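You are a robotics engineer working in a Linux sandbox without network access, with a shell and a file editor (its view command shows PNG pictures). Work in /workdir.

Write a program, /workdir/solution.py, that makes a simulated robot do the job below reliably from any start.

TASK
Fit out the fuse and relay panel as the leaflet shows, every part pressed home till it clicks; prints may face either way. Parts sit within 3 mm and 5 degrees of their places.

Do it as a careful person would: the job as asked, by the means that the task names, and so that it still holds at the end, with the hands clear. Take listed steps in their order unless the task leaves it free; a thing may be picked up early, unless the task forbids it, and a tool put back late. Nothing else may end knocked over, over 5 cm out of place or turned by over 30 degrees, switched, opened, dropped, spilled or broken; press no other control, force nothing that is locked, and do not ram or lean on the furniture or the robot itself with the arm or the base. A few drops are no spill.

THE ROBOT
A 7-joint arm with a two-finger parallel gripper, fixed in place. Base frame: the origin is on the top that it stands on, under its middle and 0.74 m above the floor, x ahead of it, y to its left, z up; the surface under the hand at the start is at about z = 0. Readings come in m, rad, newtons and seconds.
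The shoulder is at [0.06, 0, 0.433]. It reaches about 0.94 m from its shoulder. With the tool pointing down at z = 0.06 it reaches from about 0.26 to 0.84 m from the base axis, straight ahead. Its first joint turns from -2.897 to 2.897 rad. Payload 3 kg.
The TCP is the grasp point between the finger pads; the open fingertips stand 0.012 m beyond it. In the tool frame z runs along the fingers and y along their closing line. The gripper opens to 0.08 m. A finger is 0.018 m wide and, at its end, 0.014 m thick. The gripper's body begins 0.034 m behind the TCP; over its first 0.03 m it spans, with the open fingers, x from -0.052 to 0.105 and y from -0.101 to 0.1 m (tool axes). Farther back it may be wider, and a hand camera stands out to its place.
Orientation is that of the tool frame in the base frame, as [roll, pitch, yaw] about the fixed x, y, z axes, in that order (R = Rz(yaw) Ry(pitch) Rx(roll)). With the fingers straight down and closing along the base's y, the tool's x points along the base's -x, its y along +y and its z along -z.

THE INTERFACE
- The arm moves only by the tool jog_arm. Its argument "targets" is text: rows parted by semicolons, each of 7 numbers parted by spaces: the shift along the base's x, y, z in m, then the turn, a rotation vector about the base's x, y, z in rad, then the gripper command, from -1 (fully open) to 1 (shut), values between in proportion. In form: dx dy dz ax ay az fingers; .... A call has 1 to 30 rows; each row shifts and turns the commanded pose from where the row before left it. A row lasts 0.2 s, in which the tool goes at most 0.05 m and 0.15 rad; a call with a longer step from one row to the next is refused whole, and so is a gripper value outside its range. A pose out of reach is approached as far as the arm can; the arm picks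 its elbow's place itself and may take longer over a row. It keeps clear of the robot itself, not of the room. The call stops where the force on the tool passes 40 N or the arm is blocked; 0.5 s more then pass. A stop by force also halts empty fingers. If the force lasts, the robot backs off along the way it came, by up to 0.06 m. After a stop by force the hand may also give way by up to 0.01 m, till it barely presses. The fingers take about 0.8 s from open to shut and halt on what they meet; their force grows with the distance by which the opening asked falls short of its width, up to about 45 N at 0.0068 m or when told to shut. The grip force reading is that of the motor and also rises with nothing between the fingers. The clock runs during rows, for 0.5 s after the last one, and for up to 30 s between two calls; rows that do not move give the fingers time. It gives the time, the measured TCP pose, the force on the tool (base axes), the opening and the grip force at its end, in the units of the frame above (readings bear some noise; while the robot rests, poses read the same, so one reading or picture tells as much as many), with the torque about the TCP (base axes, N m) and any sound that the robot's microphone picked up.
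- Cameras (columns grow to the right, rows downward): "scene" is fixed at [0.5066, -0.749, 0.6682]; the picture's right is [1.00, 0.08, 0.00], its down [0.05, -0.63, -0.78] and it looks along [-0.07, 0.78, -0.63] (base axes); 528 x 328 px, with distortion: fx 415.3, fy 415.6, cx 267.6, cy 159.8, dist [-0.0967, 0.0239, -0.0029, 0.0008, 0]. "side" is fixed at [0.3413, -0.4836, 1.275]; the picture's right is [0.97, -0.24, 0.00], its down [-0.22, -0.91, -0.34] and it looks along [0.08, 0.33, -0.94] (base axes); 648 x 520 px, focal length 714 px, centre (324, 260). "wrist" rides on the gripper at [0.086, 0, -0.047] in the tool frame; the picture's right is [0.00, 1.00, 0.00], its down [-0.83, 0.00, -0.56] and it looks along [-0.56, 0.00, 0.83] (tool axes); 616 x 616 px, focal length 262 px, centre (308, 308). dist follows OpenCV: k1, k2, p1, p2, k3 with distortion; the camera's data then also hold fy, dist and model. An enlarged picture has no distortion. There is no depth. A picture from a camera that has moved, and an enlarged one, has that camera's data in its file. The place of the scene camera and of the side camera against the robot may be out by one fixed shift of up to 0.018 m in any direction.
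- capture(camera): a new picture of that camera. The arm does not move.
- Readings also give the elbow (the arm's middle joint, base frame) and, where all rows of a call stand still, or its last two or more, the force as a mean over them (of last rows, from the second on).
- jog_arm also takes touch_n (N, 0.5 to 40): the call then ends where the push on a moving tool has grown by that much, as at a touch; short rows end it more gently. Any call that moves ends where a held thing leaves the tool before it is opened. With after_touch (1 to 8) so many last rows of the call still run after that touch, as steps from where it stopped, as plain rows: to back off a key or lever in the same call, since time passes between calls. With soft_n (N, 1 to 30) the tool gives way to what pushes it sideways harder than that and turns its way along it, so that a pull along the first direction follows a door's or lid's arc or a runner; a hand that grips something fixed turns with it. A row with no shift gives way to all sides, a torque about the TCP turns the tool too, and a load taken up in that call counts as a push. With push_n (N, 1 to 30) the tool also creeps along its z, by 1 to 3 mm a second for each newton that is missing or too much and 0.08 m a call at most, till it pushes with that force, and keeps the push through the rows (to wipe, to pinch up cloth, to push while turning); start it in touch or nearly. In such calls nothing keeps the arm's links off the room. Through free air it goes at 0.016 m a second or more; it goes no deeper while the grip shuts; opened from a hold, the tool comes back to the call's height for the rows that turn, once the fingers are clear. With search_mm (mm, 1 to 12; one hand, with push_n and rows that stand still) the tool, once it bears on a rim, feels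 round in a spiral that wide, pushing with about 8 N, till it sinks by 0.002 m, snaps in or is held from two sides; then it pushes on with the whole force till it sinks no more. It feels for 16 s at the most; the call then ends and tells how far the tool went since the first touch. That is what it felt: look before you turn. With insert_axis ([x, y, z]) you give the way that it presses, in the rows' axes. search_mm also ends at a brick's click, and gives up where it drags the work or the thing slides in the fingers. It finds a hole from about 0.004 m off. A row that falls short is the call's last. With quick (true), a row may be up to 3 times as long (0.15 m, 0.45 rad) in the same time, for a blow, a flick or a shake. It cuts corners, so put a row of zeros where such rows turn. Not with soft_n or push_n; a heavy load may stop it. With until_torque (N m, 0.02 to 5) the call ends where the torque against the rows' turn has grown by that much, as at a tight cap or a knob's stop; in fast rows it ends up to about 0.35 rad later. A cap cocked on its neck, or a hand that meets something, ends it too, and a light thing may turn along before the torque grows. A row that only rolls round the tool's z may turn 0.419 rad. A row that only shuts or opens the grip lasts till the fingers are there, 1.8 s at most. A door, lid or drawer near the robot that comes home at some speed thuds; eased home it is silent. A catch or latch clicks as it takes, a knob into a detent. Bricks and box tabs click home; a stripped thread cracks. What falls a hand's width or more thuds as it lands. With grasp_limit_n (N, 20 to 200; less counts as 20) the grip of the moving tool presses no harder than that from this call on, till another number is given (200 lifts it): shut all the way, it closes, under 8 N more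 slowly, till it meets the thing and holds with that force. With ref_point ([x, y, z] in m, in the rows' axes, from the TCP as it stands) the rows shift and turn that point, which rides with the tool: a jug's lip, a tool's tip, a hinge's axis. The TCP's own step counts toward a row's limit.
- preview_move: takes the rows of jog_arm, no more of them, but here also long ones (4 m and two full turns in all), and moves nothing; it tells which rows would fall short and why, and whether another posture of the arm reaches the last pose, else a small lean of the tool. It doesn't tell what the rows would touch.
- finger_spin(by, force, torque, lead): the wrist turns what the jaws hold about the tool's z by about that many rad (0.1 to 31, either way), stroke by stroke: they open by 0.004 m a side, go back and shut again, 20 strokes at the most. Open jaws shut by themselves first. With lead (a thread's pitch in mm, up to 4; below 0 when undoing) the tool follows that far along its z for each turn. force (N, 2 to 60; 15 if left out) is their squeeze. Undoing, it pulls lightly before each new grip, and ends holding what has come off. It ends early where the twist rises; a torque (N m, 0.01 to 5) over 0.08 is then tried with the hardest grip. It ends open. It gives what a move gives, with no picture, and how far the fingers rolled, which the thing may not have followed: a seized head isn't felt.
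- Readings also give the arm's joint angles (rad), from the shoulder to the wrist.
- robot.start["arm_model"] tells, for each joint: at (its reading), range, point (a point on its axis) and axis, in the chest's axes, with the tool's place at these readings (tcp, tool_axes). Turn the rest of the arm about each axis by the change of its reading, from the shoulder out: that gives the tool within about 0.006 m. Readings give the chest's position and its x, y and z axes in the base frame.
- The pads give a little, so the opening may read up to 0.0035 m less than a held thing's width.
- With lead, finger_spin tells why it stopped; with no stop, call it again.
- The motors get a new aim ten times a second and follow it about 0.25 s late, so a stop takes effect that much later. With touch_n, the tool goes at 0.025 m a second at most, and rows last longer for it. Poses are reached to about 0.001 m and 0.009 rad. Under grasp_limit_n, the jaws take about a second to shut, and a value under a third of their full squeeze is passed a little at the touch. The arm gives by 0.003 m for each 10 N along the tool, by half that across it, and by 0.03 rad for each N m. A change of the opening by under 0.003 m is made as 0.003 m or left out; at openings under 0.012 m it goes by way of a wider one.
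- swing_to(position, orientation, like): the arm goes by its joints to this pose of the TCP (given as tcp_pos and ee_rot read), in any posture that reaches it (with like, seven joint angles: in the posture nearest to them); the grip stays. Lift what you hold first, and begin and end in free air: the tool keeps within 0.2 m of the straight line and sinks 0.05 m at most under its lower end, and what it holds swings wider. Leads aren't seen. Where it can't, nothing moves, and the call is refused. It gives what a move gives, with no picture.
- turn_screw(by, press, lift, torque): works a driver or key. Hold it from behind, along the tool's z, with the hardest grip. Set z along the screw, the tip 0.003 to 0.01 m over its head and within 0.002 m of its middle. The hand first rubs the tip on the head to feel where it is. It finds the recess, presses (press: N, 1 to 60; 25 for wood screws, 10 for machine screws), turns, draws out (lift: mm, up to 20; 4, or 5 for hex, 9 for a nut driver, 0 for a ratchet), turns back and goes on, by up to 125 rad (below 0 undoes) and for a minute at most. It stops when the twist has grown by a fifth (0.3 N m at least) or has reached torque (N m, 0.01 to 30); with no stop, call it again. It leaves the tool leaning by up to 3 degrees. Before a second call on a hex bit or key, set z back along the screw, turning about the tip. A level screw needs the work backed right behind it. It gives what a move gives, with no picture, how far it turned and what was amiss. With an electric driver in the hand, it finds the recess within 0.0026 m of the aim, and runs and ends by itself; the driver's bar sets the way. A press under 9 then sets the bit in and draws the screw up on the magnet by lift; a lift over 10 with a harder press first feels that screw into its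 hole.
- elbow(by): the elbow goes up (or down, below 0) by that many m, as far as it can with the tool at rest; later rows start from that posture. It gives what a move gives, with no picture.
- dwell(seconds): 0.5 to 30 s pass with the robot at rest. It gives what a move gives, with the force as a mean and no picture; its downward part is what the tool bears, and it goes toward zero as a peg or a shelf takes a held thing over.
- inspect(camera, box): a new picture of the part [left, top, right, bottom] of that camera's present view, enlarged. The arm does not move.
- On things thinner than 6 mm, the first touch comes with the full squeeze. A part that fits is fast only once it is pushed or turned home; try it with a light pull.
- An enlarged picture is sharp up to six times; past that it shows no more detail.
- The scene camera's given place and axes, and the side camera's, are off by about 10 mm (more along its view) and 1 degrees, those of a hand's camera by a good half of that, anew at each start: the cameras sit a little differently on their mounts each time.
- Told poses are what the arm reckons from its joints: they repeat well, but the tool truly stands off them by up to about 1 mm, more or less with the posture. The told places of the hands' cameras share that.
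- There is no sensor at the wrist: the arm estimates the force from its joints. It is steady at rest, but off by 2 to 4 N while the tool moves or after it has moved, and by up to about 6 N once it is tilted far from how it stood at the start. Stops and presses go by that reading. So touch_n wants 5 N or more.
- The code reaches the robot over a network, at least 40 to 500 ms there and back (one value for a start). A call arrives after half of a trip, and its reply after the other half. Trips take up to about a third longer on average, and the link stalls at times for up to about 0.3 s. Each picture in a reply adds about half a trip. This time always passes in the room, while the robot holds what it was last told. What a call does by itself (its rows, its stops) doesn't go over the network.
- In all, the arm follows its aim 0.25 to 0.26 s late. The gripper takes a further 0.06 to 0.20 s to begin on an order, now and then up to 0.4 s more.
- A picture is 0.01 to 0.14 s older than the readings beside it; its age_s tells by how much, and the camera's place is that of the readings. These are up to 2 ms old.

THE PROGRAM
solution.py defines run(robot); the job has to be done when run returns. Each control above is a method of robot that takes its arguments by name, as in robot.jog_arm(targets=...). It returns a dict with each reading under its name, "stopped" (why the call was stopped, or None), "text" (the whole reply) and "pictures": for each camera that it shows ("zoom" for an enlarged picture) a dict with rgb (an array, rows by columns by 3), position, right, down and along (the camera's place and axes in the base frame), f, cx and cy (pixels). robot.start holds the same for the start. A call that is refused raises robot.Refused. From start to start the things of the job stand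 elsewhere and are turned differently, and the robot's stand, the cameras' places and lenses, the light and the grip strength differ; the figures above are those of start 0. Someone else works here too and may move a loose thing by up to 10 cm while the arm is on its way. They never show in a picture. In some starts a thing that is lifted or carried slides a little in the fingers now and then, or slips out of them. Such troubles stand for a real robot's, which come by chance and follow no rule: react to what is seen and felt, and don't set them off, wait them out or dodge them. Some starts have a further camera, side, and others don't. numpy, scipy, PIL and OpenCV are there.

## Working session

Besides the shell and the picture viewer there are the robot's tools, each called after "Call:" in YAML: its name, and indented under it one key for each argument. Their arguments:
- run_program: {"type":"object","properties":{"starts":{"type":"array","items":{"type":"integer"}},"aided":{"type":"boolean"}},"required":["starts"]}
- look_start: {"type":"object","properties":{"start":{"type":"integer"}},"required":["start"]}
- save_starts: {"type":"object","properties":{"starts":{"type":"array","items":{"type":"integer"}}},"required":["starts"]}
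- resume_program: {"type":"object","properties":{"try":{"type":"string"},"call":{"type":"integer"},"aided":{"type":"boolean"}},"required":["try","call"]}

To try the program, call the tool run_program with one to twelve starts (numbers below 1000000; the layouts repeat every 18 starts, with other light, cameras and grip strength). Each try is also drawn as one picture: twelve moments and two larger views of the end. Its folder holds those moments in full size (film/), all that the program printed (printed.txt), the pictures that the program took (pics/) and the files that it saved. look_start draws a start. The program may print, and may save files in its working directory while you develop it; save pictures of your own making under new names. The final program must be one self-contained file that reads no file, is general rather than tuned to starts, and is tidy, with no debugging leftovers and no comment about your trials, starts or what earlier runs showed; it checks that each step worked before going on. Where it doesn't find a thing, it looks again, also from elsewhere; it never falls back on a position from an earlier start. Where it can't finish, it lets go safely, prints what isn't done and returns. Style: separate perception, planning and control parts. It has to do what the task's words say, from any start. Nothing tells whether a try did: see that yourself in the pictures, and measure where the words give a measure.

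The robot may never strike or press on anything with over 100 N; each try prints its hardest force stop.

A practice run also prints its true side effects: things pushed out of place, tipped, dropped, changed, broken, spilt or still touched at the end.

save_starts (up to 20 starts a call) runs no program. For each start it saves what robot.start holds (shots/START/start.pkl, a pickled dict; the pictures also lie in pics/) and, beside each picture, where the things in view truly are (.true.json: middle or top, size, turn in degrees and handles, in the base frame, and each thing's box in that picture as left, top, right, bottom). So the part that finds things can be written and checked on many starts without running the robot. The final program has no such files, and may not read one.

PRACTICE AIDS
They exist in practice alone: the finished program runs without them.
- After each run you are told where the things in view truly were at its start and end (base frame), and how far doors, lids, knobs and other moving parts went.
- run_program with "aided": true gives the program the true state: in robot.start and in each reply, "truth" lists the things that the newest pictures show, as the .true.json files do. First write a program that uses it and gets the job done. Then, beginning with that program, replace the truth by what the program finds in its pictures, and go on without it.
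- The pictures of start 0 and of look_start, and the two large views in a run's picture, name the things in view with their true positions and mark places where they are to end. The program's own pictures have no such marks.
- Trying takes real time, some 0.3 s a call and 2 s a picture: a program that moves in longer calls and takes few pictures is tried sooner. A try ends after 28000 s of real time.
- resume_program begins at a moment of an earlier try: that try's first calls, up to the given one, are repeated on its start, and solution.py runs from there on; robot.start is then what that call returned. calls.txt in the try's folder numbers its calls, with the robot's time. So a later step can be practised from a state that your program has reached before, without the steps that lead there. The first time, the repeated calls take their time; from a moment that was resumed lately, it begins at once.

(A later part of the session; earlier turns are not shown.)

```bash
cd /workdir && cat dev/src/75_looking.py dev/src/80_handling.py dev/src/90_job.py
```

```text
# ======================================================================================
# Control: getting about and looking
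# ======================================================================================

UNEXPLORED = Boxes.spanning((200, 1300, -1300, 1300, 0, 285), (0, 200, 280, 1300, 0, 285), (0, 200, -1300, -220, 0, 285))


class Scout:
    """Takes the hand round the bench and keeps the knowledge of it up to date."""

    def __init__(self, driver, arm):
        self.driver, self.arm = driver, arm
        self.bench = Bench(spot_panel([View(picture) for picture in driver.reply['pictures'].values()]))
        self.load = Boxes()
        self.scores = {}
        self.blanks = {kind: [] for kind in KIT}

    def hand(self):
        return PALM + fingers(self.driver.opening) + self.load

    def travel(self, goal, joints, obstacles):
        way = self.arm.route(self.driver.joints, joints, self.hand(), obstacles)
        if way is None:
            raise Trouble('there is no clear way')
        for step in way[:-1]:
            self.driver.swing(self.arm.tools(step)[0], step)
        self.driver.swing(goal, joints)

    def visit(self, place, toward, distance, obstacles, roll=None, blockers=Boxes()):
        """Brings the camera to look at a place; tells whether it got there."""
        goals, costs = lookouts(place, unit(toward), distance, self.driver.mount.true(), self.bench.screens() + blockers, roll)
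        for _ in range(3):
            choice = best_posture(self.arm, goals, costs, self.hand(), obstacles, self.driver.joints)
            if choice is None:
                break
            try:
                self.travel(*choice, obstacles)
                return True
            except Trouble:
                costs = costs + 3 * (norm(goals[:, :3] - choice[0][:3], axis=(1, 2)) < 1)
        return False

    def mask(self, views, boxes=Boxes(), margin=0.003):
        for view in views:
            view.hide((fingers(view.opening) + PALM[:2]).grown(margin).at(view.tool) + boxes)

    def survey(self):
        """Finds the panel, the leaflet, the boards and the parts."""
        driver, bench = self.driver, self.bench
        driver.glide(pose(Z * max(0.36 - driver.tool[2, 3], 0)) @ driver.aim)
        self.orient_panel()
        wide, tiles = self.sweep(bench.room() + STAND + UNEXPLORED)
        self.place_leaflet(wide, 0.02)
        self.calibrate()
        self.place_leaflet(wide, 0.003)
        self.take_stock(tiles, (0,))

    def orient_panel(self):
        """Tells the panel's front from its back by its labels, looking again until they show."""
        driver, bench = self.driver, self.bench
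        for roll in (None, 0, np.pi / 2, -np.pi / 2):
            if self.visit(bench.place(0, 0), Z, 0.43, STAND + UNEXPLORED, roll):
                yaws = np.concatenate([np.arange(-8, 9, 2), np.arange(172, 189, 2)]) * DEG
                panel, score = align_labels(driver.zoom(bench.place(0, 0), 0.17), bench.panel, 0.05, yaws)
                if score > 0.42:
                    bench.panel = panel
                    return
                bench.panel = spot_panel([driver.look()])
        raise Trouble('the panel was not found')

    def sweep(self, obstacles):
        """Wide pictures from over the whole bench, and enlarged ones that tile it."""
        wide, tiles = [], []
        for x, y in ((0, 0.06), (-0.26, 0.06), (-0.26, -0.16), (0, -0.16), (0.26, -0.16), (0.26, 0.06)):
            if self.visit(self.bench.place(x, y), Z, 0.42, obstacles):
                wide.append(self.driver.look())
                for dx, dy in itertools.product((-0.1, 0.1), repeat=2):
                    tiles.append(self.driver.zoom(self.bench.place(x + dx, y + dy), 0.125))
        if len(wide) < 3:
            raise Trouble('the bench could not be looked over')
        return wide, tiles

    def place_leaflet(self, wide, margin):
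        bench = self.bench
        self.mask(wide, STAND.grown(margin), margin)
        bench.table = table_hue(wide, bench.panel)
        bench.leaflet = find_leaflet(wide, bench.panel, bench.table)

    def calibrate(self):
        """Looks at the panel's labels from all sides to learn how the camera sits on the hand."""
        bench = self.bench
        middle_of_deck = bench.place(0, -0.015, DECK)
        low_things = Boxes.spanning((-550, 550, -350, 350, 0, 50)).at(bench.panel)
        obstacles = bench.room() + STAND + bench.screens().grown(0.02)[len(STAND):] + low_things
        inward = heading(self.arm.shoulder - middle_of_deck)
        views = []
        for twist in (0, 0.7, -0.7):
            for x, y, distance, roll in ((0, 0, 0.19, 0), (0.6, -0.2, 0.2, 1.6), (0, -0.65, 0.3, 1.0),
                                         (0, -0.1, 0.33, -0.5), (-0.6, -0.2, 0.2, -1.6), (0, -0.6, 0.18, -2.5)):
                if self.visit(middle_of_deck, bench.panel[:3, :3] @ [x, y, 1], distance, obstacles, inward + roll + twist):
                    views.append(self.driver.zoom(middle_of_deck, 0.11))
            panel, misfit = calibrate(views, bench.panel, self.driver.mount)
            if misfit < 0.2 * MM:
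                bench.panel = panel
                return
        raise Trouble('the camera could not be calibrated')

    def take_stock(self, tiles, levels):
        """Finds the boards and the loose parts; faint ones are also sought at these levels on the panel."""
        bench = self.bench
        screens = bench.screens().grown(0.003) + bench.cleared().loose().grown(MM)
        self.mask(tiles, screens + PANEL.at(bench.panel).grown(-2 * MM))
        bench.boards = find_boards(tiles, bench.panel, bench.table)

        def search(kind, zone, halves):
            return [(score, frame) for score, frame in candidates(kind, bench.table, tiles, zone, halves, bench.fixtures())
                    if all(norm(middle(kind.shape, frame) - blank) > 0.012 for blank in self.blanks[kind])]

        options = {kind: search(kind, bench.panel, ZONE) for kind in KIT if kind not in bench.fitted}
        found = assign(options)
        self.mask(tiles, screens)
        for kind, level in itertools.product(options, levels):
            if kind not in found or found[kind][0] < (0.1 if level else 0.3):
                options[kind] += search(kind, bench.panel @ pose(Z * level), (0.125, 0.075))
                options[kind].sort(key=lambda fit: -fit[0])
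        bench.parts = bench.cleared().parts
        bench.parts.update({kind: frame for kind, (_, frame) in assign(options).items()})

    def find(self, kind):
        """Makes sure where a part lies, and looks the bench over again if it is not where it was."""
        for _ in range(3):
            if kind in self.bench.parts and self.examine(kind):
                return
            self.driver.grip(0.08)
            self.take_stock(self.sweep(self.bench.obstacles())[1], (0, DECK))
        if kind not in self.bench.parts or not self.examine(kind):
            raise Trouble(f'the {kind.name} was not found')

    def examine(self, kind):
        """Looks at a part closely from three sides; tells whether it is there."""
        bench, guess = self.bench, self.bench.parts[kind]
        place, views = middle(kind.shape, guess), []
        blockers = bench.fixtures() + bench.loose(kind)
        for x, y in ((0.45, -0.35), (-0.45, -0.35), (0, 0.05)):
            if self.visit(place, bench.panel[:3, :3] @ [x, y, 1], 0.22, bench.obstacles(), blockers=blockers):
                views.append(self.driver.zoom(place, 0.045 + 0.3 * kind.shape.size.max()))
        self.mask(views)
        blockers = (blockers + bench.screens()).grown(-MM)
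        floor = bench.panel[2, 3] + DECK * (place[2] > DECK and PANEL.at(bench.panel).distances(place).min() < 0.03)
        fit = pinpoint(kind, bench.table, views, guess, bench.panel[2, 3], floor, blockers)
        if fit[0] < kind.faintest:
            self.blanks[kind].append(place)
            return False
        self.scores[kind], bench.parts[kind] = settled(kind, bench.table, views, fit, floor + np.array([0, 0.008]), blockers)
        return True

    def sight(self, kind):
        """The small level move that takes a part from where it is thought to lie to where the camera sees it."""
        bench, shape, frame = self.bench, kind.shape, self.bench.parts[kind]
        view = self.driver.zoom(middle(shape, frame), 0.012 + 0.6 * shape.size.max())
        self.mask([view], margin=MM)
        blockers = (bench.fixtures() + bench.loose(kind)).grown(-MM)
        score, seen = refit(kind, bench.table, [view], frame, blockers, (3 * MM, 1.5 * MM, 1.2 * MM))
        shift, spin = difference(seen @ pose(shape.middle), frame @ pose(shape.middle))
        if score < 0.5 * kind.faintest or norm(shift) > 3 * MM:
            raise Trouble(f'the {kind.name} is not where it was')
        place = middle(shape, frame)
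        return pose(place + shift * [1, 1, 0]) @ turn(Z * spin[2]) @ pose(-place)

    def sight_held(self, kind, local):
        """The score of the part in the hand, and the tool's pose in its frame."""
        view = self.driver.zoom(middle(kind.shape, self.driver.tool @ inv(local)), 0.015 + 0.6 * kind.shape.size.max())
        self.mask([view], margin=0.3 * MM)
        return fit_held(kind, self.bench.table, view, local)

    def sight_panel(self):
        """The small move that takes the panel from where it is thought to stand to where the camera sees it."""
        bench = self.bench
        view = self.driver.zoom(bench.place(0, -0.015, DECK), 0.11)
        panel = sight_panel(view, bench.panel, bench.fixtures() + bench.cleared().loose() + self.hand().at(view.tool))
        return np.eye(4) if panel is None else panel @ inv(bench.panel)
# ======================================================================================
# Control: handling the parts
# ======================================================================================

SEARCH = np.array([(0, 0), (1, 0), (-1, 0), (0, 1), (0, -1), (2, 0), (-2, 0)]) * MM


def holds_part(shape, local, opening):
    """Whether an opening of the fingers goes with a part held in this way, by its pins or by its body."""
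    closing = np.abs(local[:3, 1])
    return shape.size @ closing - 3.5 * MM < opening < np.ptp(shape.corners @ closing) + 1.5 * MM


class Fitter:
    """Takes the parts, lays them ready where need be, starts them in their places and presses them home."""

    def __init__(self, robot):
        self.driver, self.arm = Driver(robot), Arm(robot.start)
        self.scout = Scout(self.driver, self.arm)
        self.bench = self.scout.bench
        self.carried = None

    def planner(self):
        return Planner(self.arm, self.bench, self.driver.joints)

    def note(self, *words):
        pass

    def install(self, kind):
        """Fits one part, beginning anew from a look at it when a step fails."""
        troubles = 0
        for _ in range(14):
            try:
                self.scout.find(kind)
                hold = self.planner().fit(kind)
                if hold is None:
                    self.make_ready(kind)
                    continue
                self.take(kind, hold)
                self.start(kind, hold)
                self.press(kind)
                return
            except Trouble:
                self.put_back()
                troubles += 1
                if troubles == 6:
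                    raise
        raise Trouble(f'the {kind.name} could not be laid ready')

    def make_ready(self, kind):
        hold = self.planner().move(kind)
        if hold is None:
            raise Trouble(f'there is no room to take the {kind.name}')
        self.take(kind, hold)
        self.set_down(kind, hold, hold.leave)
        self.bench.parts[kind] = hold.rest

    def take(self, kind, hold):
        """Grips a part and lifts it."""
        driver, scout, bench, way = self.driver, self.scout, self.bench, hold.take
        driver.grip(hold.opening)
        scout.travel(way.hover, way.joints, bench.obstacles())
        try:
            if not driver.glide(pose(way.back * 0.045) @ way.tool, 0.012):
                raise Trouble(f'the hand was stopped over the {kind.name}')
            correction = scout.sight(kind)
            bench.parts[kind], way.tool = correction @ bench.parts[kind], correction @ way.tool
            way.tool = self.reach_down(kind, way)
            driver.grip(0, limit=20 if abs(hold.local[2, 1]) > 0.5 else 200)
            if not holds_part(kind.shape, hold.local, driver.opening):
                raise Trouble(f'the fingers did not close on the {kind.name}')
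        except Trouble:
            self.let_go(hold.opening, way)
            raise
        shift, spin = difference(inv(way.tool) @ driver.tool, np.eye(4))
        hold.local = nudged(hold.local, [shift[0], 0, shift[2], 0, spin[1], 0])
        hold.held, self.carried = driver.opening, (kind, hold)
        scout.load = kind.shape.solid.at(inv(hold.local))
        driver.withdraw(way)
        self.check_grip()

    def reach_down(self, kind, way):
        """Brings the fingers round a part; tips that go close to its floor feel for it.

        Gives the pose meant for the tool, with the height of the floor as it was felt.
        """
        driver, tool = self.driver, way.tool
        gap = fingers(0).at(tool).corners()[..., 2].min() - underside(kind.shape, self.bench.parts[kind])
        beyond = (gap + 4 * MM) / way.back[2] if gap < 2 * MM else 0
        if driver.feel(pose(way.back * 5 * MM) @ tool, pose(-way.back * beyond) @ tool, 6):
            early = driver.tool[2, 3] - tool[2, 3] + gap - 0.2 * MM
            if not beyond or early > 2 * MM:
                raise Trouble(f'the fingers met something beside the {kind.name}')
            return raised(tool, early)
        if beyond:
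            driver.glide(tool)
        return tool

    def check_grip(self):
        kind, hold = self.carried
        if abs(self.driver.opening - hold.held) > 2.5 * MM:
            if self.driver.opening < 2 * MM:
                self.carried, self.scout.load = None, Boxes()
            raise Trouble(f'the {kind.name} slipped')

    def put_back(self):
        """Lays what the hand still holds where it was taken."""
        if self.carried:
            kind, hold = self.carried
            hold.held = self.driver.opening
            self.set_down(kind, hold, hold.take)

    def set_down(self, kind, hold, way):
        """Lowers the part in the hand along a way until it rests, and lets it go."""
        self.scout.travel(way.hover, way.joints, self.bench.obstacles(kind))
        self.check_grip()
        if self.driver.glide(pose(way.back * 0.035) @ way.tool, 0.015):
            self.driver.feel(pose(way.back * 4 * MM) @ way.tool, raised(way.tool, -3 * MM), 6)
        self.let_go(hold.opening, way)

    def let_go(self, opening, way):
        self.driver.grip(opening)
        self.carried, self.scout.load = None, Boxes()
        self.driver.withdraw(way)

    def start(self, kind, hold):
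        """Starts the part in the hand in its place, and lets it go."""
        driver, scout, way = self.driver, self.scout, hold.leave
        scout.travel(way.hover, way.joints, self.bench.obstacles(kind))
        self.check_grip()
        goal = scout.sight_panel() @ hold.goal
        tool, depth = goal @ hold.local, kind.entry - kind.proud
        driver.glide(raised(tool, 0.04), 0.015)
        try:
            self.check_grip()
            score, local = scout.sight_held(kind, hold.local)
            for along, across in SEARCH:
                aim = pose(unit(np.cross(tool[:3, 1], Z)) * along + tool[:3, 1] * across) @ tool
                driver.feel(raised(aim, depth + 2.5 * MM), raised(aim, -3.5 * MM), 16)
                left = driver.tool[2, 3] - aim[2, 3]
                self.note('insert', along, across, left, driver.force, driver.opening)
                if left < depth - 2 * MM:
                    break
                driver.glide(raised(aim, depth + 2.5 * MM), 2 * MM)
            else:
                raise Trouble(f'the {kind.name} would not go in')
        except Trouble:
            driver.withdraw(way)
            raise
        self.bench.parts[kind] = goal
        self.let_go(hold.width + LET_GO, way)

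    def press(self, kind):
        """Presses a part that has been started until it clicks home."""
        driver, bench = self.driver, self.bench
        way = self.planner().press(kind)
        if way is None:
            raise Trouble(f'there is no room to press the {kind.name}')
        driver.grip(0)
        self.scout.travel(way.hover, way.joints, bench.obstacles())
        driver.glide(raised(way.tool, 0.03), 0.02)
        clicks, near = driver.clicks, raised(way.tool, kind.entry + 2 * MM)
        for force in (18, 27, 34):
            driver.feel(near, raised(way.tool, -0.015), force)
            self.note('press', force, driver.tool[2, 3] - way.tool[2, 3], driver.force, driver.clicks - clicks)
            near = driver.aim
            if driver.clicks > clicks:
                break
        left = driver.tool[2, 3] - way.tool[2, 3]
        driver.withdraw(way)
        if abs(left) > 1.5 * MM:
            raise Trouble(f'the {kind.name} did not go home')
        bench.parts[kind] = bench.home(kind)
        bench.fitted.append(kind)
# ======================================================================================
# The job
# ======================================================================================

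def run(robot):
    fitter = Fitter(robot)
    fitter.scout.survey()
    for kind in KIT:
        fitter.install(kind)
```

```bash
cd /workdir && cat dev/src/30_view.py dev/src/32_scene.py dev/src/36_survey.py dev/src/40_bench.py
```

```text
# ======================================================================================
# Perception: pictures
# ======================================================================================

TO_TONE = np.array([[1 / 3, 1, 0], [1 / 3, -1, -1], [1 / 3, 0, 1]], np.float32)


class Mount:
    """Where the wrist camera sits on the tool: as told, and by how much that is out."""

    def __init__(self):
        self.samples = []
        self.error = np.eye(4)

    def note(self, tool, camera):
        self.samples.append(inv(tool) @ camera)

    def told(self):
        samples = np.array(self.samples)
        return pose(samples[:, :3, 3].mean(0), Rotation.from_matrix(samples[:, :3, :3]).mean().as_matrix())

    def true(self):
        return self.told() @ self.error


class View:
    """A picture with its camera."""

    def __init__(self, picture, mount=None):
        self.rgb = np.asarray(picture['rgb'])
        axes = np.transpose([picture['right'], picture['down'], picture['along']])
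        self.told = pose(picture['position'], Rotation.from_matrix(axes).as_matrix())
        self.focal = np.array([picture['f'], picture.get('fy', picture['f'])])
        self.centre = np.array([picture['cx'], picture['cy']]) - 0.5
        self.lens = picture.get('dist')
        self.mount = mount
        self.blurred = {}
        self.hidden = np.zeros(self.rgb.shape[:2], bool)

    @property
    def frame(self):
        return self.told if self.mount is None else self.told @ self.mount.error

    @property
    def eye(self):
        return self.frame[:3, 3]

    def project(self, points):
        """Columns and rows of points (..., 3); far outside the picture for those behind it."""
        frame = self.frame
        local = (points - frame[:3, 3]) @ frame[:3, :3]
        flat = local[..., :2] / np.maximum(local[..., 2:], 1e-3)
        if self.lens is not None:
            k1, k2, p1, p2, k3 = self.lens
            x, y = np.moveaxis(np.clip(flat, -1, 1), -1, 0)
            r = x * x + y * y
            gain = 1 + r * (k1 + r * (k2 + r * k3))
            flat = np.stack([x * gain + 2 * p1 * x * y + p2 * (r + 2 * x * x),
                             y * gain + 2 * p2 * x * y + p1 * (r + 2 * y * y)], axis=-1)
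        return np.where(local[..., 2:] > 1e-3, flat * self.focal + self.centre, -1e4)

    def rays(self, pixels):
        flat = (np.asarray(pixels, float) - self.centre) / self.focal
        return np.concatenate([flat, np.ones_like(flat[..., :1])], axis=-1) @ self.frame[:3, :3].T

    def pixel_size(self, place):
        return (place - self.eye) @ self.frame[:3, 2] / self.focal[0]

    def tones(self, pixels, softness):
        """Log brightness and hue at pixels, after a blur of about so many of them; nan where unseen."""
        octave = int(np.clip(np.round(2 * np.log2(max(softness, 0.7))), -1, 6))
        if octave not in self.blurred:
            self.blurred[octave] = np.dstack([cv2.GaussianBlur(self.rgb, (0, 0), 2 ** (octave / 2)),
                                              np.where(self.hidden, 0, 255).astype(np.uint8)])
        values = read(self.blurred[octave], pixels)
        tones = np.log(values[..., :3] + np.float32(3)) @ TO_TONE
        tones[values[..., 3] < 255] = np.nan
        return tones

    def hide(self, boxes):
        """From now on leave out what these boxes cover, and no more."""
        rows, columns = np.indices(np.array(self.hidden.shape) // 6) * 6 + 3
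        rays = self.rays(np.column_stack([columns.ravel(), rows.ravel()]))
        covered = ndimage.binary_dilation(boxes.block(self.eye + 0 * rays, rays).reshape(rows.shape))
        self.hidden = cv2.resize(covered.astype(np.uint8), self.hidden.shape[::-1]) > 0
        self.blurred = {}

    def window(self, grid):
        """The rows and columns of a grid that the picture takes in, or None."""
        pixels = self.project(grid.points[::4, ::4])
        inside = np.all((pixels > 0) & (pixels < self.hidden.shape[::-1]), axis=2)
        if not inside.any():
            return None
        spans = (np.flatnonzero(inside.any(axis=axis)) * 4 for axis in (1, 0))
        return tuple(slice(max(span[0] - 4, 0), span[-1] + 5) for span in spans)

    def shows(self, points, blockers):
        """Which of the points (n, 3) lie in the picture with none of the blockers before them."""
        pixels = self.project(points)
        inside = np.all((pixels > 2) & (pixels < np.array(self.rgb.shape[1::-1]) - 3), axis=1)
        inside[inside] = ~self.hidden[tuple(pixels[inside, ::-1].astype(int).T)]
        return inside & ~blockers.block(points, self.eye - points)

    def sample(self, image, points, outside=np.nan):
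        """The values of an image of this view at the places where the points show."""
        return read(np.asarray(image, np.float32), self.project(points), outside)


def read(image, pixels, outside=0):
    """The values of an image at columns and rows (..., 2)."""
    flat = pixels.reshape(-1, 2).astype(np.float32)
    sheet = np.pad(flat, ((0, -len(flat) % 512), (0, 0))).reshape(-1, 512, 2)
    values = cv2.remap(image, sheet, None, cv2.INTER_LINEAR,
                       borderMode=cv2.BORDER_CONSTANT, borderValue=(outside,) * 4)
    return values.reshape((-1,) + image.shape[2:])[:len(flat)].reshape(pixels.shape[:-1] + image.shape[2:])


class Grid:
    """A raster of points in the x-y plane of a frame."""

    def __init__(self, frame, half_x, half_y, step):
        self.frame, self.step = frame, step
        self.middle = np.round(np.array([half_x, half_y]) / step).astype(int)
        rows, columns = np.indices(2 * self.middle[::-1] + 1)
        self.points = self.place(np.stack([columns, rows], axis=-1))

    def place(self, cells):
        local = (np.asarray(cells) - self.middle) * self.step
        return local @ self.frame[:3, :2].T + self.frame[:3, 3]

    def cell(self, points):
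        return (points - self.frame[:3, 3]) @ self.frame[:3, :2] / self.step + self.middle


def blur(image, sigma):
    return cv2.GaussianBlur(np.asarray(image, np.float32), (0, 0), sigma)


def best_match(grid, evidence, pattern, reach, yaws):
    """The level pose at which a pattern fits layers of evidence on a grid best, and the score.

    pattern(x, y) gives a weight for each layer at places in the thing's own frame.
    """
    local = Grid(np.eye(4), reach, reach, grid.step).points
    best = (-np.inf, None)
    for yaw in yaws:
        x, y, _ = np.moveaxis(local @ turn(Z * yaw)[:3, :3], -1, 0)
        score = sum(cv2.filter2D(np.asarray(layer, np.float32), -1, np.asarray(weights, np.float32),
                                 borderType=cv2.BORDER_CONSTANT)
                    for layer, weights in zip(evidence, pattern(x, y)))
        _, top, _, cell = cv2.minMaxLoc(score)
        if top > best[0]:
            best = (top, pose(grid.place(cell), grid.frame[:3, :3]) @ turn(Z * yaw))
    return best[1], best[0]


def region(mask):
    """Weights that take the mean over a mask."""
    return mask / max(mask.sum(), 1)
# ======================================================================================
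# Perception: the panel and the other large things
# ======================================================================================

def spot_panel(views):
    """The rough pose of the panel: a dark block on a light table, with the leaflet behind it."""
    grid = Grid(pose((0.4, 0, 0.025)), 0.6, 0.9, 0.006)
    levels = []
    for view in views:
        level = view.sample(np.log(view.rgb.mean(axis=2) + 4), grid.points)
        levels.append(level - np.nanmedian(level))
    darkness = np.mean([np.nan_to_num(np.clip(-level, 0, 1.1), nan=0.4) for level in levels], axis=0)

    def pattern(x, y):
        inside = (np.abs(x) < 0.092) & (np.abs(y) < 0.05)
        beside = (np.abs(x) < 0.1) & (np.abs(np.abs(y) - 0.09) < 0.015)
        ends = (np.abs(np.abs(x) - 0.125) < 0.012) & (np.abs(y) < 0.06)
        return [region(inside) - 0.6 * region(beside) - 0.4 * region(ends)]

    frame, _ = best_match(grid, [darkness], pattern, 0.16, np.arange(0, 180, 5) * DEG)
    frame[2, 3] = 0
    return frame


def label_places():
    return np.column_stack([LABELS[:, :2], np.full(len(LABELS), DECK)])


def label_halves():
    return 1.75 * LABELS[:, 2:] + 0.6 * MM


def ink(view, grid):
    """Small bright marks on a dark ground, seen on a grid."""
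    grey = view.sample(view.rgb.mean(axis=2), grid.points, outside=0)
    size = int(8 * MM / grid.step) | 1
    ground = cv2.morphologyEx(grey, cv2.MORPH_OPEN, np.ones((size, size), np.uint8))
    return grey - ground, ground


def align_labels(view, panel, reach, yaws):
    """The pose near a rough one at which the labels show in a view, and how well they do."""
    grid = Grid(panel @ pose(Z * DECK), 0.1 + reach, 0.06 + reach, 0.8 * MM)
    marks, ground = ink(view, grid)
    evidence = np.clip(marks / (ground + 10), 0, 1.5) * (ground < 0.7 * np.median(view.rgb.mean(axis=2)) + 30)

    def pattern(x, y):
        offsets = np.abs(np.stack([x, y], axis=-1)[:, :, None] - LABELS[:, :2]) - label_halves()
        beyond = offsets.max(axis=3).min(axis=2)
        return [region(beyond < 0) - region((beyond > 0.8 * MM) & (beyond < 3 * MM))]

    frame, score = best_match(grid, [evidence], pattern, 0.105, yaws)
    return frame @ pose(-Z * DECK), score


def find_labels(view, panel, blockers):
    """The pixels of the labels in a view, given the panel within a few mm; nan where unseen."""
    pixels = np.full((len(LABELS), 2), np.nan)
    for n, (place, half) in enumerate(zip(label_places(), label_halves())):
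        frame = panel @ pose(place)
        outline = apply(frame, CORNERS[::2] * [*half, 0])
        rays = outline[:, None] + unit(view.eye - outline)[:, None] * np.arange(2, 90, 2)[:, None] * MM
        seen = view.project(outline)
        if seen.min() < 3 or seen.max() > len(view.rgb) - 4 or blockers.distances(rays).min() == 0:
            continue
        grid = Grid(frame, half[0] + 8 * MM, half[1] + 8 * MM, 0.2 * MM)
        marks, _ = ink(view, grid)
        local = apply(inv(frame), grid.points)[..., :2]
        filled = cv2.blur(marks, tuple((2 * half / grid.step).astype(int) | 1))
        middle = local.reshape(-1, 2)[np.argmax(filled * (np.abs(local).max(axis=2) < 4 * MM))]
        for _ in range(3):
            window = np.all(np.abs(local - middle) < half + 0.9 * MM, axis=2)
            weights = np.clip(marks[window] / (np.percentile(marks[window], 97) + 1) - 0.3, 1e-6, 0.5)
            middle = np.average(local[window], axis=0, weights=weights)
        spread = np.sqrt(np.average((local[window] - middle) ** 2, axis=0, weights=weights))
        if np.all(np.abs(spread - LABELS[n, 2:]) < 0.08 * LABELS[n, 2:] + 0.1 * MM):
            pixels[n] = view.project(apply(frame, np.array([[*middle, 0]])))[0]
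    return pixels


def label_errors(view, pixels, panel, shake):
    """How far the labels seen lie from those of the panel, in mm at their distance.

    The camera is taken to stand off its place by shake (mm and mrad), which counts as an error too.
    """
    local = apply(inv(nudged(view.frame, shake * MM)) @ panel, label_places())
    errors = (local[:, :2] / local[:, 2:] - (pixels - view.centre) / view.focal) * local[:, 2:] / MM
    return np.concatenate([errors[~np.isnan(pixels[:, 0])].ravel(), shake * [0.25, 0.25, 0.25, 0.1, 0.1, 0.1]])


def sight_panel(view, panel, blockers):
    """The panel's pose as the arm reckons places in the posture of a view; None if too few labels show."""
    pixels = find_labels(view, panel, blockers)
    if np.sum(~np.isnan(pixels[:, 0])) < 3:
        return None
    shake = least_squares(lambda values: label_errors(view, pixels, panel, values), np.zeros(6), loss='cauchy', f_scale=0.3).x
    return view.frame @ inv(nudged(view.frame, shake * MM)) @ panel


def calibrate(views, panel, mount):
    """Finds the camera's error on its mount along with the panel's pose; gives that and the misfit."""
    def state(values):
        mount.error = nudged(np.eye(4), values[:6] * MM)
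        return nudged(panel, np.array([*values[6:9], 0, 0, values[9]]) * MM)

    def errors(values):
        frame = state(values)
        shakes = values[10:].reshape(-1, 6)
        seen = [label_errors(view, pixels, frame, shake) for view, pixels, shake in zip(views, found, shakes)]
        return np.concatenate(seen + [values[:6] * 0.006, values[8:9] * 0.1])

    values = np.zeros(10 + 6 * len(views))
    rough = [align_labels(view, panel, 0.035, np.arange(-3, 4, 1.5) * DEG)[0] for view in views]
    for loss, scale in (('soft_l1', 1.0), ('cauchy', 0.15)):
        found = [find_labels(view, frame, PANEL.at(frame)) for view, frame in zip(views, rough)]
        values = least_squares(errors, values, loss=loss, f_scale=scale, ftol=1e-5).x
        rough = [state(values)] * len(views)
    seen = sum(np.sum(~np.isnan(pixels[:, 0])) >= 6 for pixels in found)
    return rough[0], np.percentile(np.abs(errors(values)), 85) * MM if seen >= 4 else np.inf
# ======================================================================================
# Perception: the survey of the bench
# ======================================================================================

ZONE = (0.45, 0.32)
FAINT = 0.04
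LEVEL = (0.05, 0.05, 0.001, 0.002, 0.002, 0.2)


def table_hue(views, panel):
    seen = [tones.reshape(-1, 3) for _, tones in level_tones(views, Grid(panel @ pose(-Y * 0.08), 0.4, 0.2, 0.005))]
    return np.nanmedian(np.concatenate(seen), axis=0)[1:]


def find_leaflet(views, panel, table):
    """The leaflet stands behind the panel: a wide stretch without the table's hue."""
    grid = Grid(panel @ pose((0, 0.22, 0)), 0.5, 0.14, 0.004)
    paper = level_evidence(views, grid, Strangeness(table))[..., 2]

    def pattern(x, y):
        return [region((np.abs(x) < 0.2) & (y > 0) & (y < 0.03))
                - region((np.abs(x) < 0.2) & (y < 0) & (y > -0.03))
                - 0.5 * region((np.abs(np.abs(x) - 0.24) < 0.02) & (np.abs(y - 0.01) < 0.01))]

    frame, score = best_match(grid, [paper], pattern, 0.27, np.arange(-30, 31, 2) * DEG)
    if score < 0.3:
        return None
    return fit_pose(PAGE, Strangeness(table), frame, views, Boxes(), (0.025, 0.012, 0.005), LEVEL)[1]


def holder_contrast(board, frame, views, grey):
    """By how much more edges show on a board's holders than between them."""
    grid = Grid(frame @ pose(Z * board.size[2]), 0.08, 0.065, 0.0015)
    edges = norm(level_evidence(views, grid, grey)[..., :2], axis=2)
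    away = board.solid[1:].at(frame).distances(grid.points).min(axis=2)
    return edges[away < 0.001].mean() - edges[away > 0.005].mean()


def find_boards(views, panel, table):
    """The poses of the two boards that the parts came on."""
    grey = Likeness(GREY, table)
    fits = []
    for _, rough in face_matches(BOARDS[0].size, grey, views, panel, ZONE, 0.008, 0.004, 6):
        rough[2, 3] = panel[2, 3]
        if norm(rough[:2, 3] - panel[:2, 3]) > 0.12:
            for (n, board), yaw in itertools.product(enumerate(BOARDS), (0, np.pi)):
                score, frame = fit_pose(board, grey, rough @ turn(Z * yaw), views, Boxes(), (0.01, 0.004), LEVEL)
                fits.append((score + holder_contrast(board, frame, views, grey), frame, n))
    boards = {}
    for score, frame, n in sorted(fits, key=lambda fit: -fit[0]):
        if score > 0.4 and n not in boards and all(norm(frame[:2, 3] - at[:2, 3]) > 0.12 for at in boards.values()):
            boards[n] = frame
    return boards


def hue_spots(kind, likeness, views, zone, halves, count):
    """The middles of the most marked patches of a part's hue and size."""
    grid = Grid(pose(Z * (0.6 * kind.shape.size.min() + 0.004)) @ zone, *halves, 0.002)
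    total = np.zeros(grid.points.shape[:2] + (2,), np.float32)
    for window, tones in level_tones(views, grid):
        hue = likeness(tones)
        total[window] += np.dstack([np.nan_to_num(hue), np.isfinite(hue)])
    hue, size = total[..., 0] / np.maximum(total[..., 1], 1), kind.shape.size.max() / grid.step
    patches = blur(hue, 0.22 * size) - blur(hue, 0.7 * size)
    peaks = np.argwhere((patches == ndimage.maximum_filter(patches, int(size))) & (patches > 0.02))
    peaks = peaks[np.argsort(-patches[tuple(peaks.T)])][:count]
    return grid.place(peaks[:, ::-1]) * [1, 1, 0] + Z * zone[2, 3]


def candidates(kind, table, views, zone, halves, fixtures):
    """Poses within a zone at which a part may lie, best first, with their scores."""
    shape, likeness = kind.shape, Likeness(kind.hue, table)
    step = np.clip(shape.size.max() / 15, 1.0 * MM, 2.2 * MM)
    floors = zone[2, 3] + np.array([0, 0.008])
    if likeness.vivid or shape is FUSE:
        reach = [0.008 + 0.2 * shape.size.max()] * 2
        rough = [pair for spot in hue_spots(kind, likeness, views, zone, halves, 4 if likeness.vivid else 20)
                 for pair in rough_poses(shape, likeness, views, pose(spot), reach, floors, step, 2)]
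    else:
        rough = rough_poses(shape, likeness, views, zone, halves, floors, step, 25)
    rough = [(score, frame) for score, frame in sorted(rough, key=lambda pair: -pair[0])
             if fixtures.clearance(shape.body, frame[None])[0] > -0.0085]
    fits = []
    for score, frame in rough[:8 if likeness.vivid else 16]:
        fit, frame = best(fit_pose(shape, likeness, moved(shape, frame, [0, 0, 0, *spin]), views, fixtures.grown(-MM),
                                   (6 * MM, 3 * MM)) for spin in reversals(shape, frame))
        afloat = np.clip(min(underside(shape, frame), fixtures.clearance(shape.solid, frame[None])[0]), 0, 1)
        fits.append((fit * score / (1 + (afloat / 0.01) ** 2), frame))
    return sorted(fits, key=lambda fit: -fit[0])


def assign(options):
    """For each kind one of its scored poses, or none: the likeliest choice in which no two overlap."""
    beam = [(1.0, {})]
    for kind, fits in sorted(options.items(), key=lambda item: -item[0].shape.size.prod()):
        frames, grown = np.array([frame for _, frame in fits]).reshape(-1, 4, 4), []
        for total, chosen in beam:
            taken = sum((other.shape.body.at(frame) for other, (_, frame) in chosen.items()), Boxes())
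            free = np.flatnonzero(taken.clearance(kind.shape.body, frames) > -2.5 * MM)
            grown += [(total * fits[n][0], {**chosen, kind: fits[n]}) for n in free[:3]] + [(total * FAINT, chosen)]
        beam = sorted(grown, key=lambda state: -state[0])[:40]
    return beam[0][1]


def pinpoint(kind, table, views, guess, ground, floor, blockers):
    """The best fit of a part in close pictures of the place where it is thought to lie."""
    shape, likeness = kind.shape, Likeness(kind.hue, table)
    step = np.clip(shape.size.max() / 25, 0.7 * MM, 2 * MM)
    rough = rough_poses(shape, likeness, views, pose(middle(shape, guess)), [0.016] * 2,
                        floor + np.array([0, 0.008]), step, 2)
    return locate(shape, likeness, [guess] + [frame for _, frame in rough[:3]], views, blockers, ground)


def settled(kind, table, views, fit, floors, blockers):
    """The fit of a part that lies flat on one of the floors, if that explains the pictures about as well."""
    shape, (score, frame) = kind.shape, fit
    frame = squared(shape, frame)
    flat = laid(shape, frame, min(floors, key=lambda floor: abs(floor - underside(shape, frame))))
    tilt = norm(difference(flat, frame)[1])
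    if tilt > 10 * DEG or abs(middle(shape, flat)[2] - middle(shape, frame)[2]) > 3 * MM:
        return score, frame
    flat_score, refitted = refit(kind, table, views, flat, blockers, (2 * MM, 1.2 * MM, 1.2 * MM))
    if flat_score < 0.85 * score and tilt * norm(shape.size) > 2.6 * MM:
        return score, frame
    return score, laid(shape, refitted, underside(shape, flat))


def refit(kind, table, views, frame, blockers, reaches):
    """The fit of a part that may have shifted and turned on its floor."""
    up = np.abs(frame[2, :3])
    give = np.concatenate([(3 - 2.8 * up) * MM, 0.004 + 0.1 * up])
    return fit_pose(kind.shape, Likeness(kind.hue, table), frame, views, blockers, reaches, give)


def fit_held(kind, table, view, local):
    """The score of a part in the hand and the tool's pose in its frame; the fingers let it slide in their plane."""
    across = np.abs(local[:3, 1])
    give = np.concatenate([(3 - 2.9 * across) * MM, 0.004 + 0.12 * across])
    score, frame = fit_pose(kind.shape, Likeness(kind.hue, table), view.tool @ inv(local), [view], Boxes(),
                            (5 * MM, 2.5 * MM, 1.2 * MM, 0.8 * MM), give)
    return score, inv(frame) @ view.tool
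# ======================================================================================
# What is known of the bench
# ======================================================================================

class Bench:
    """Where things stand, in the base frame."""

    def __init__(self, panel):
        self.panel = panel
        self.table = None
        self.leaflet = None
        self.boards = {}
        self.parts = {}
        self.fitted = []

    def cleared(self):
        """The same bench without the loose parts."""
        bench = copy.copy(self)
        bench.parts = {kind: self.parts[kind] for kind in self.fitted}
        return bench

    def place(self, x, y, z=0.0):
        return apply(self.panel, np.array([[x, y, z]]))[0]

    def home(self, kind):
        return self.panel @ kind.home

    def depth(self):
        """How far behind the panel the bench may be used: as far as the leaflet's prop."""
        return 0.3 if self.leaflet is None else apply(inv(self.panel), self.leaflet[None, :3, 3])[0, 1] + 0.19

    def screens(self):
        """The things that stand high enough to hide parts."""
        return STAND + (Boxes() if self.leaflet is None else LEAFLET.at(self.leaflet))

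    def fixtures(self):
        return sum((BOARDS[n].solid.at(frame) for n, frame in self.boards.items()), PANEL.at(self.panel))

    def loose(self, *without):
        return sum((kind.shape.solid.at(frame) for kind, frame in self.parts.items() if kind not in without), Boxes())

    def room(self):
        """The top, and what the arm keeps out of: the back, the space over it and the unsurveyed corners."""
        back = self.depth() / MM
        return Boxes.spanning((-2000, 2000, -2000, 2000, -100, 0), (-2000, 2000, back, 1000, 0, 1500),
                              (-2000, 2000, back - 150, 1000, 560, 1500),
                              (-2000, -445, 262, 1000, 0, 230), (445, 2000, 262, 1000, 0, 230)).at(self.panel)

    def obstacles(self, *without):
        return self.room() + self.screens() + self.fixtures() + self.loose(*without)
```

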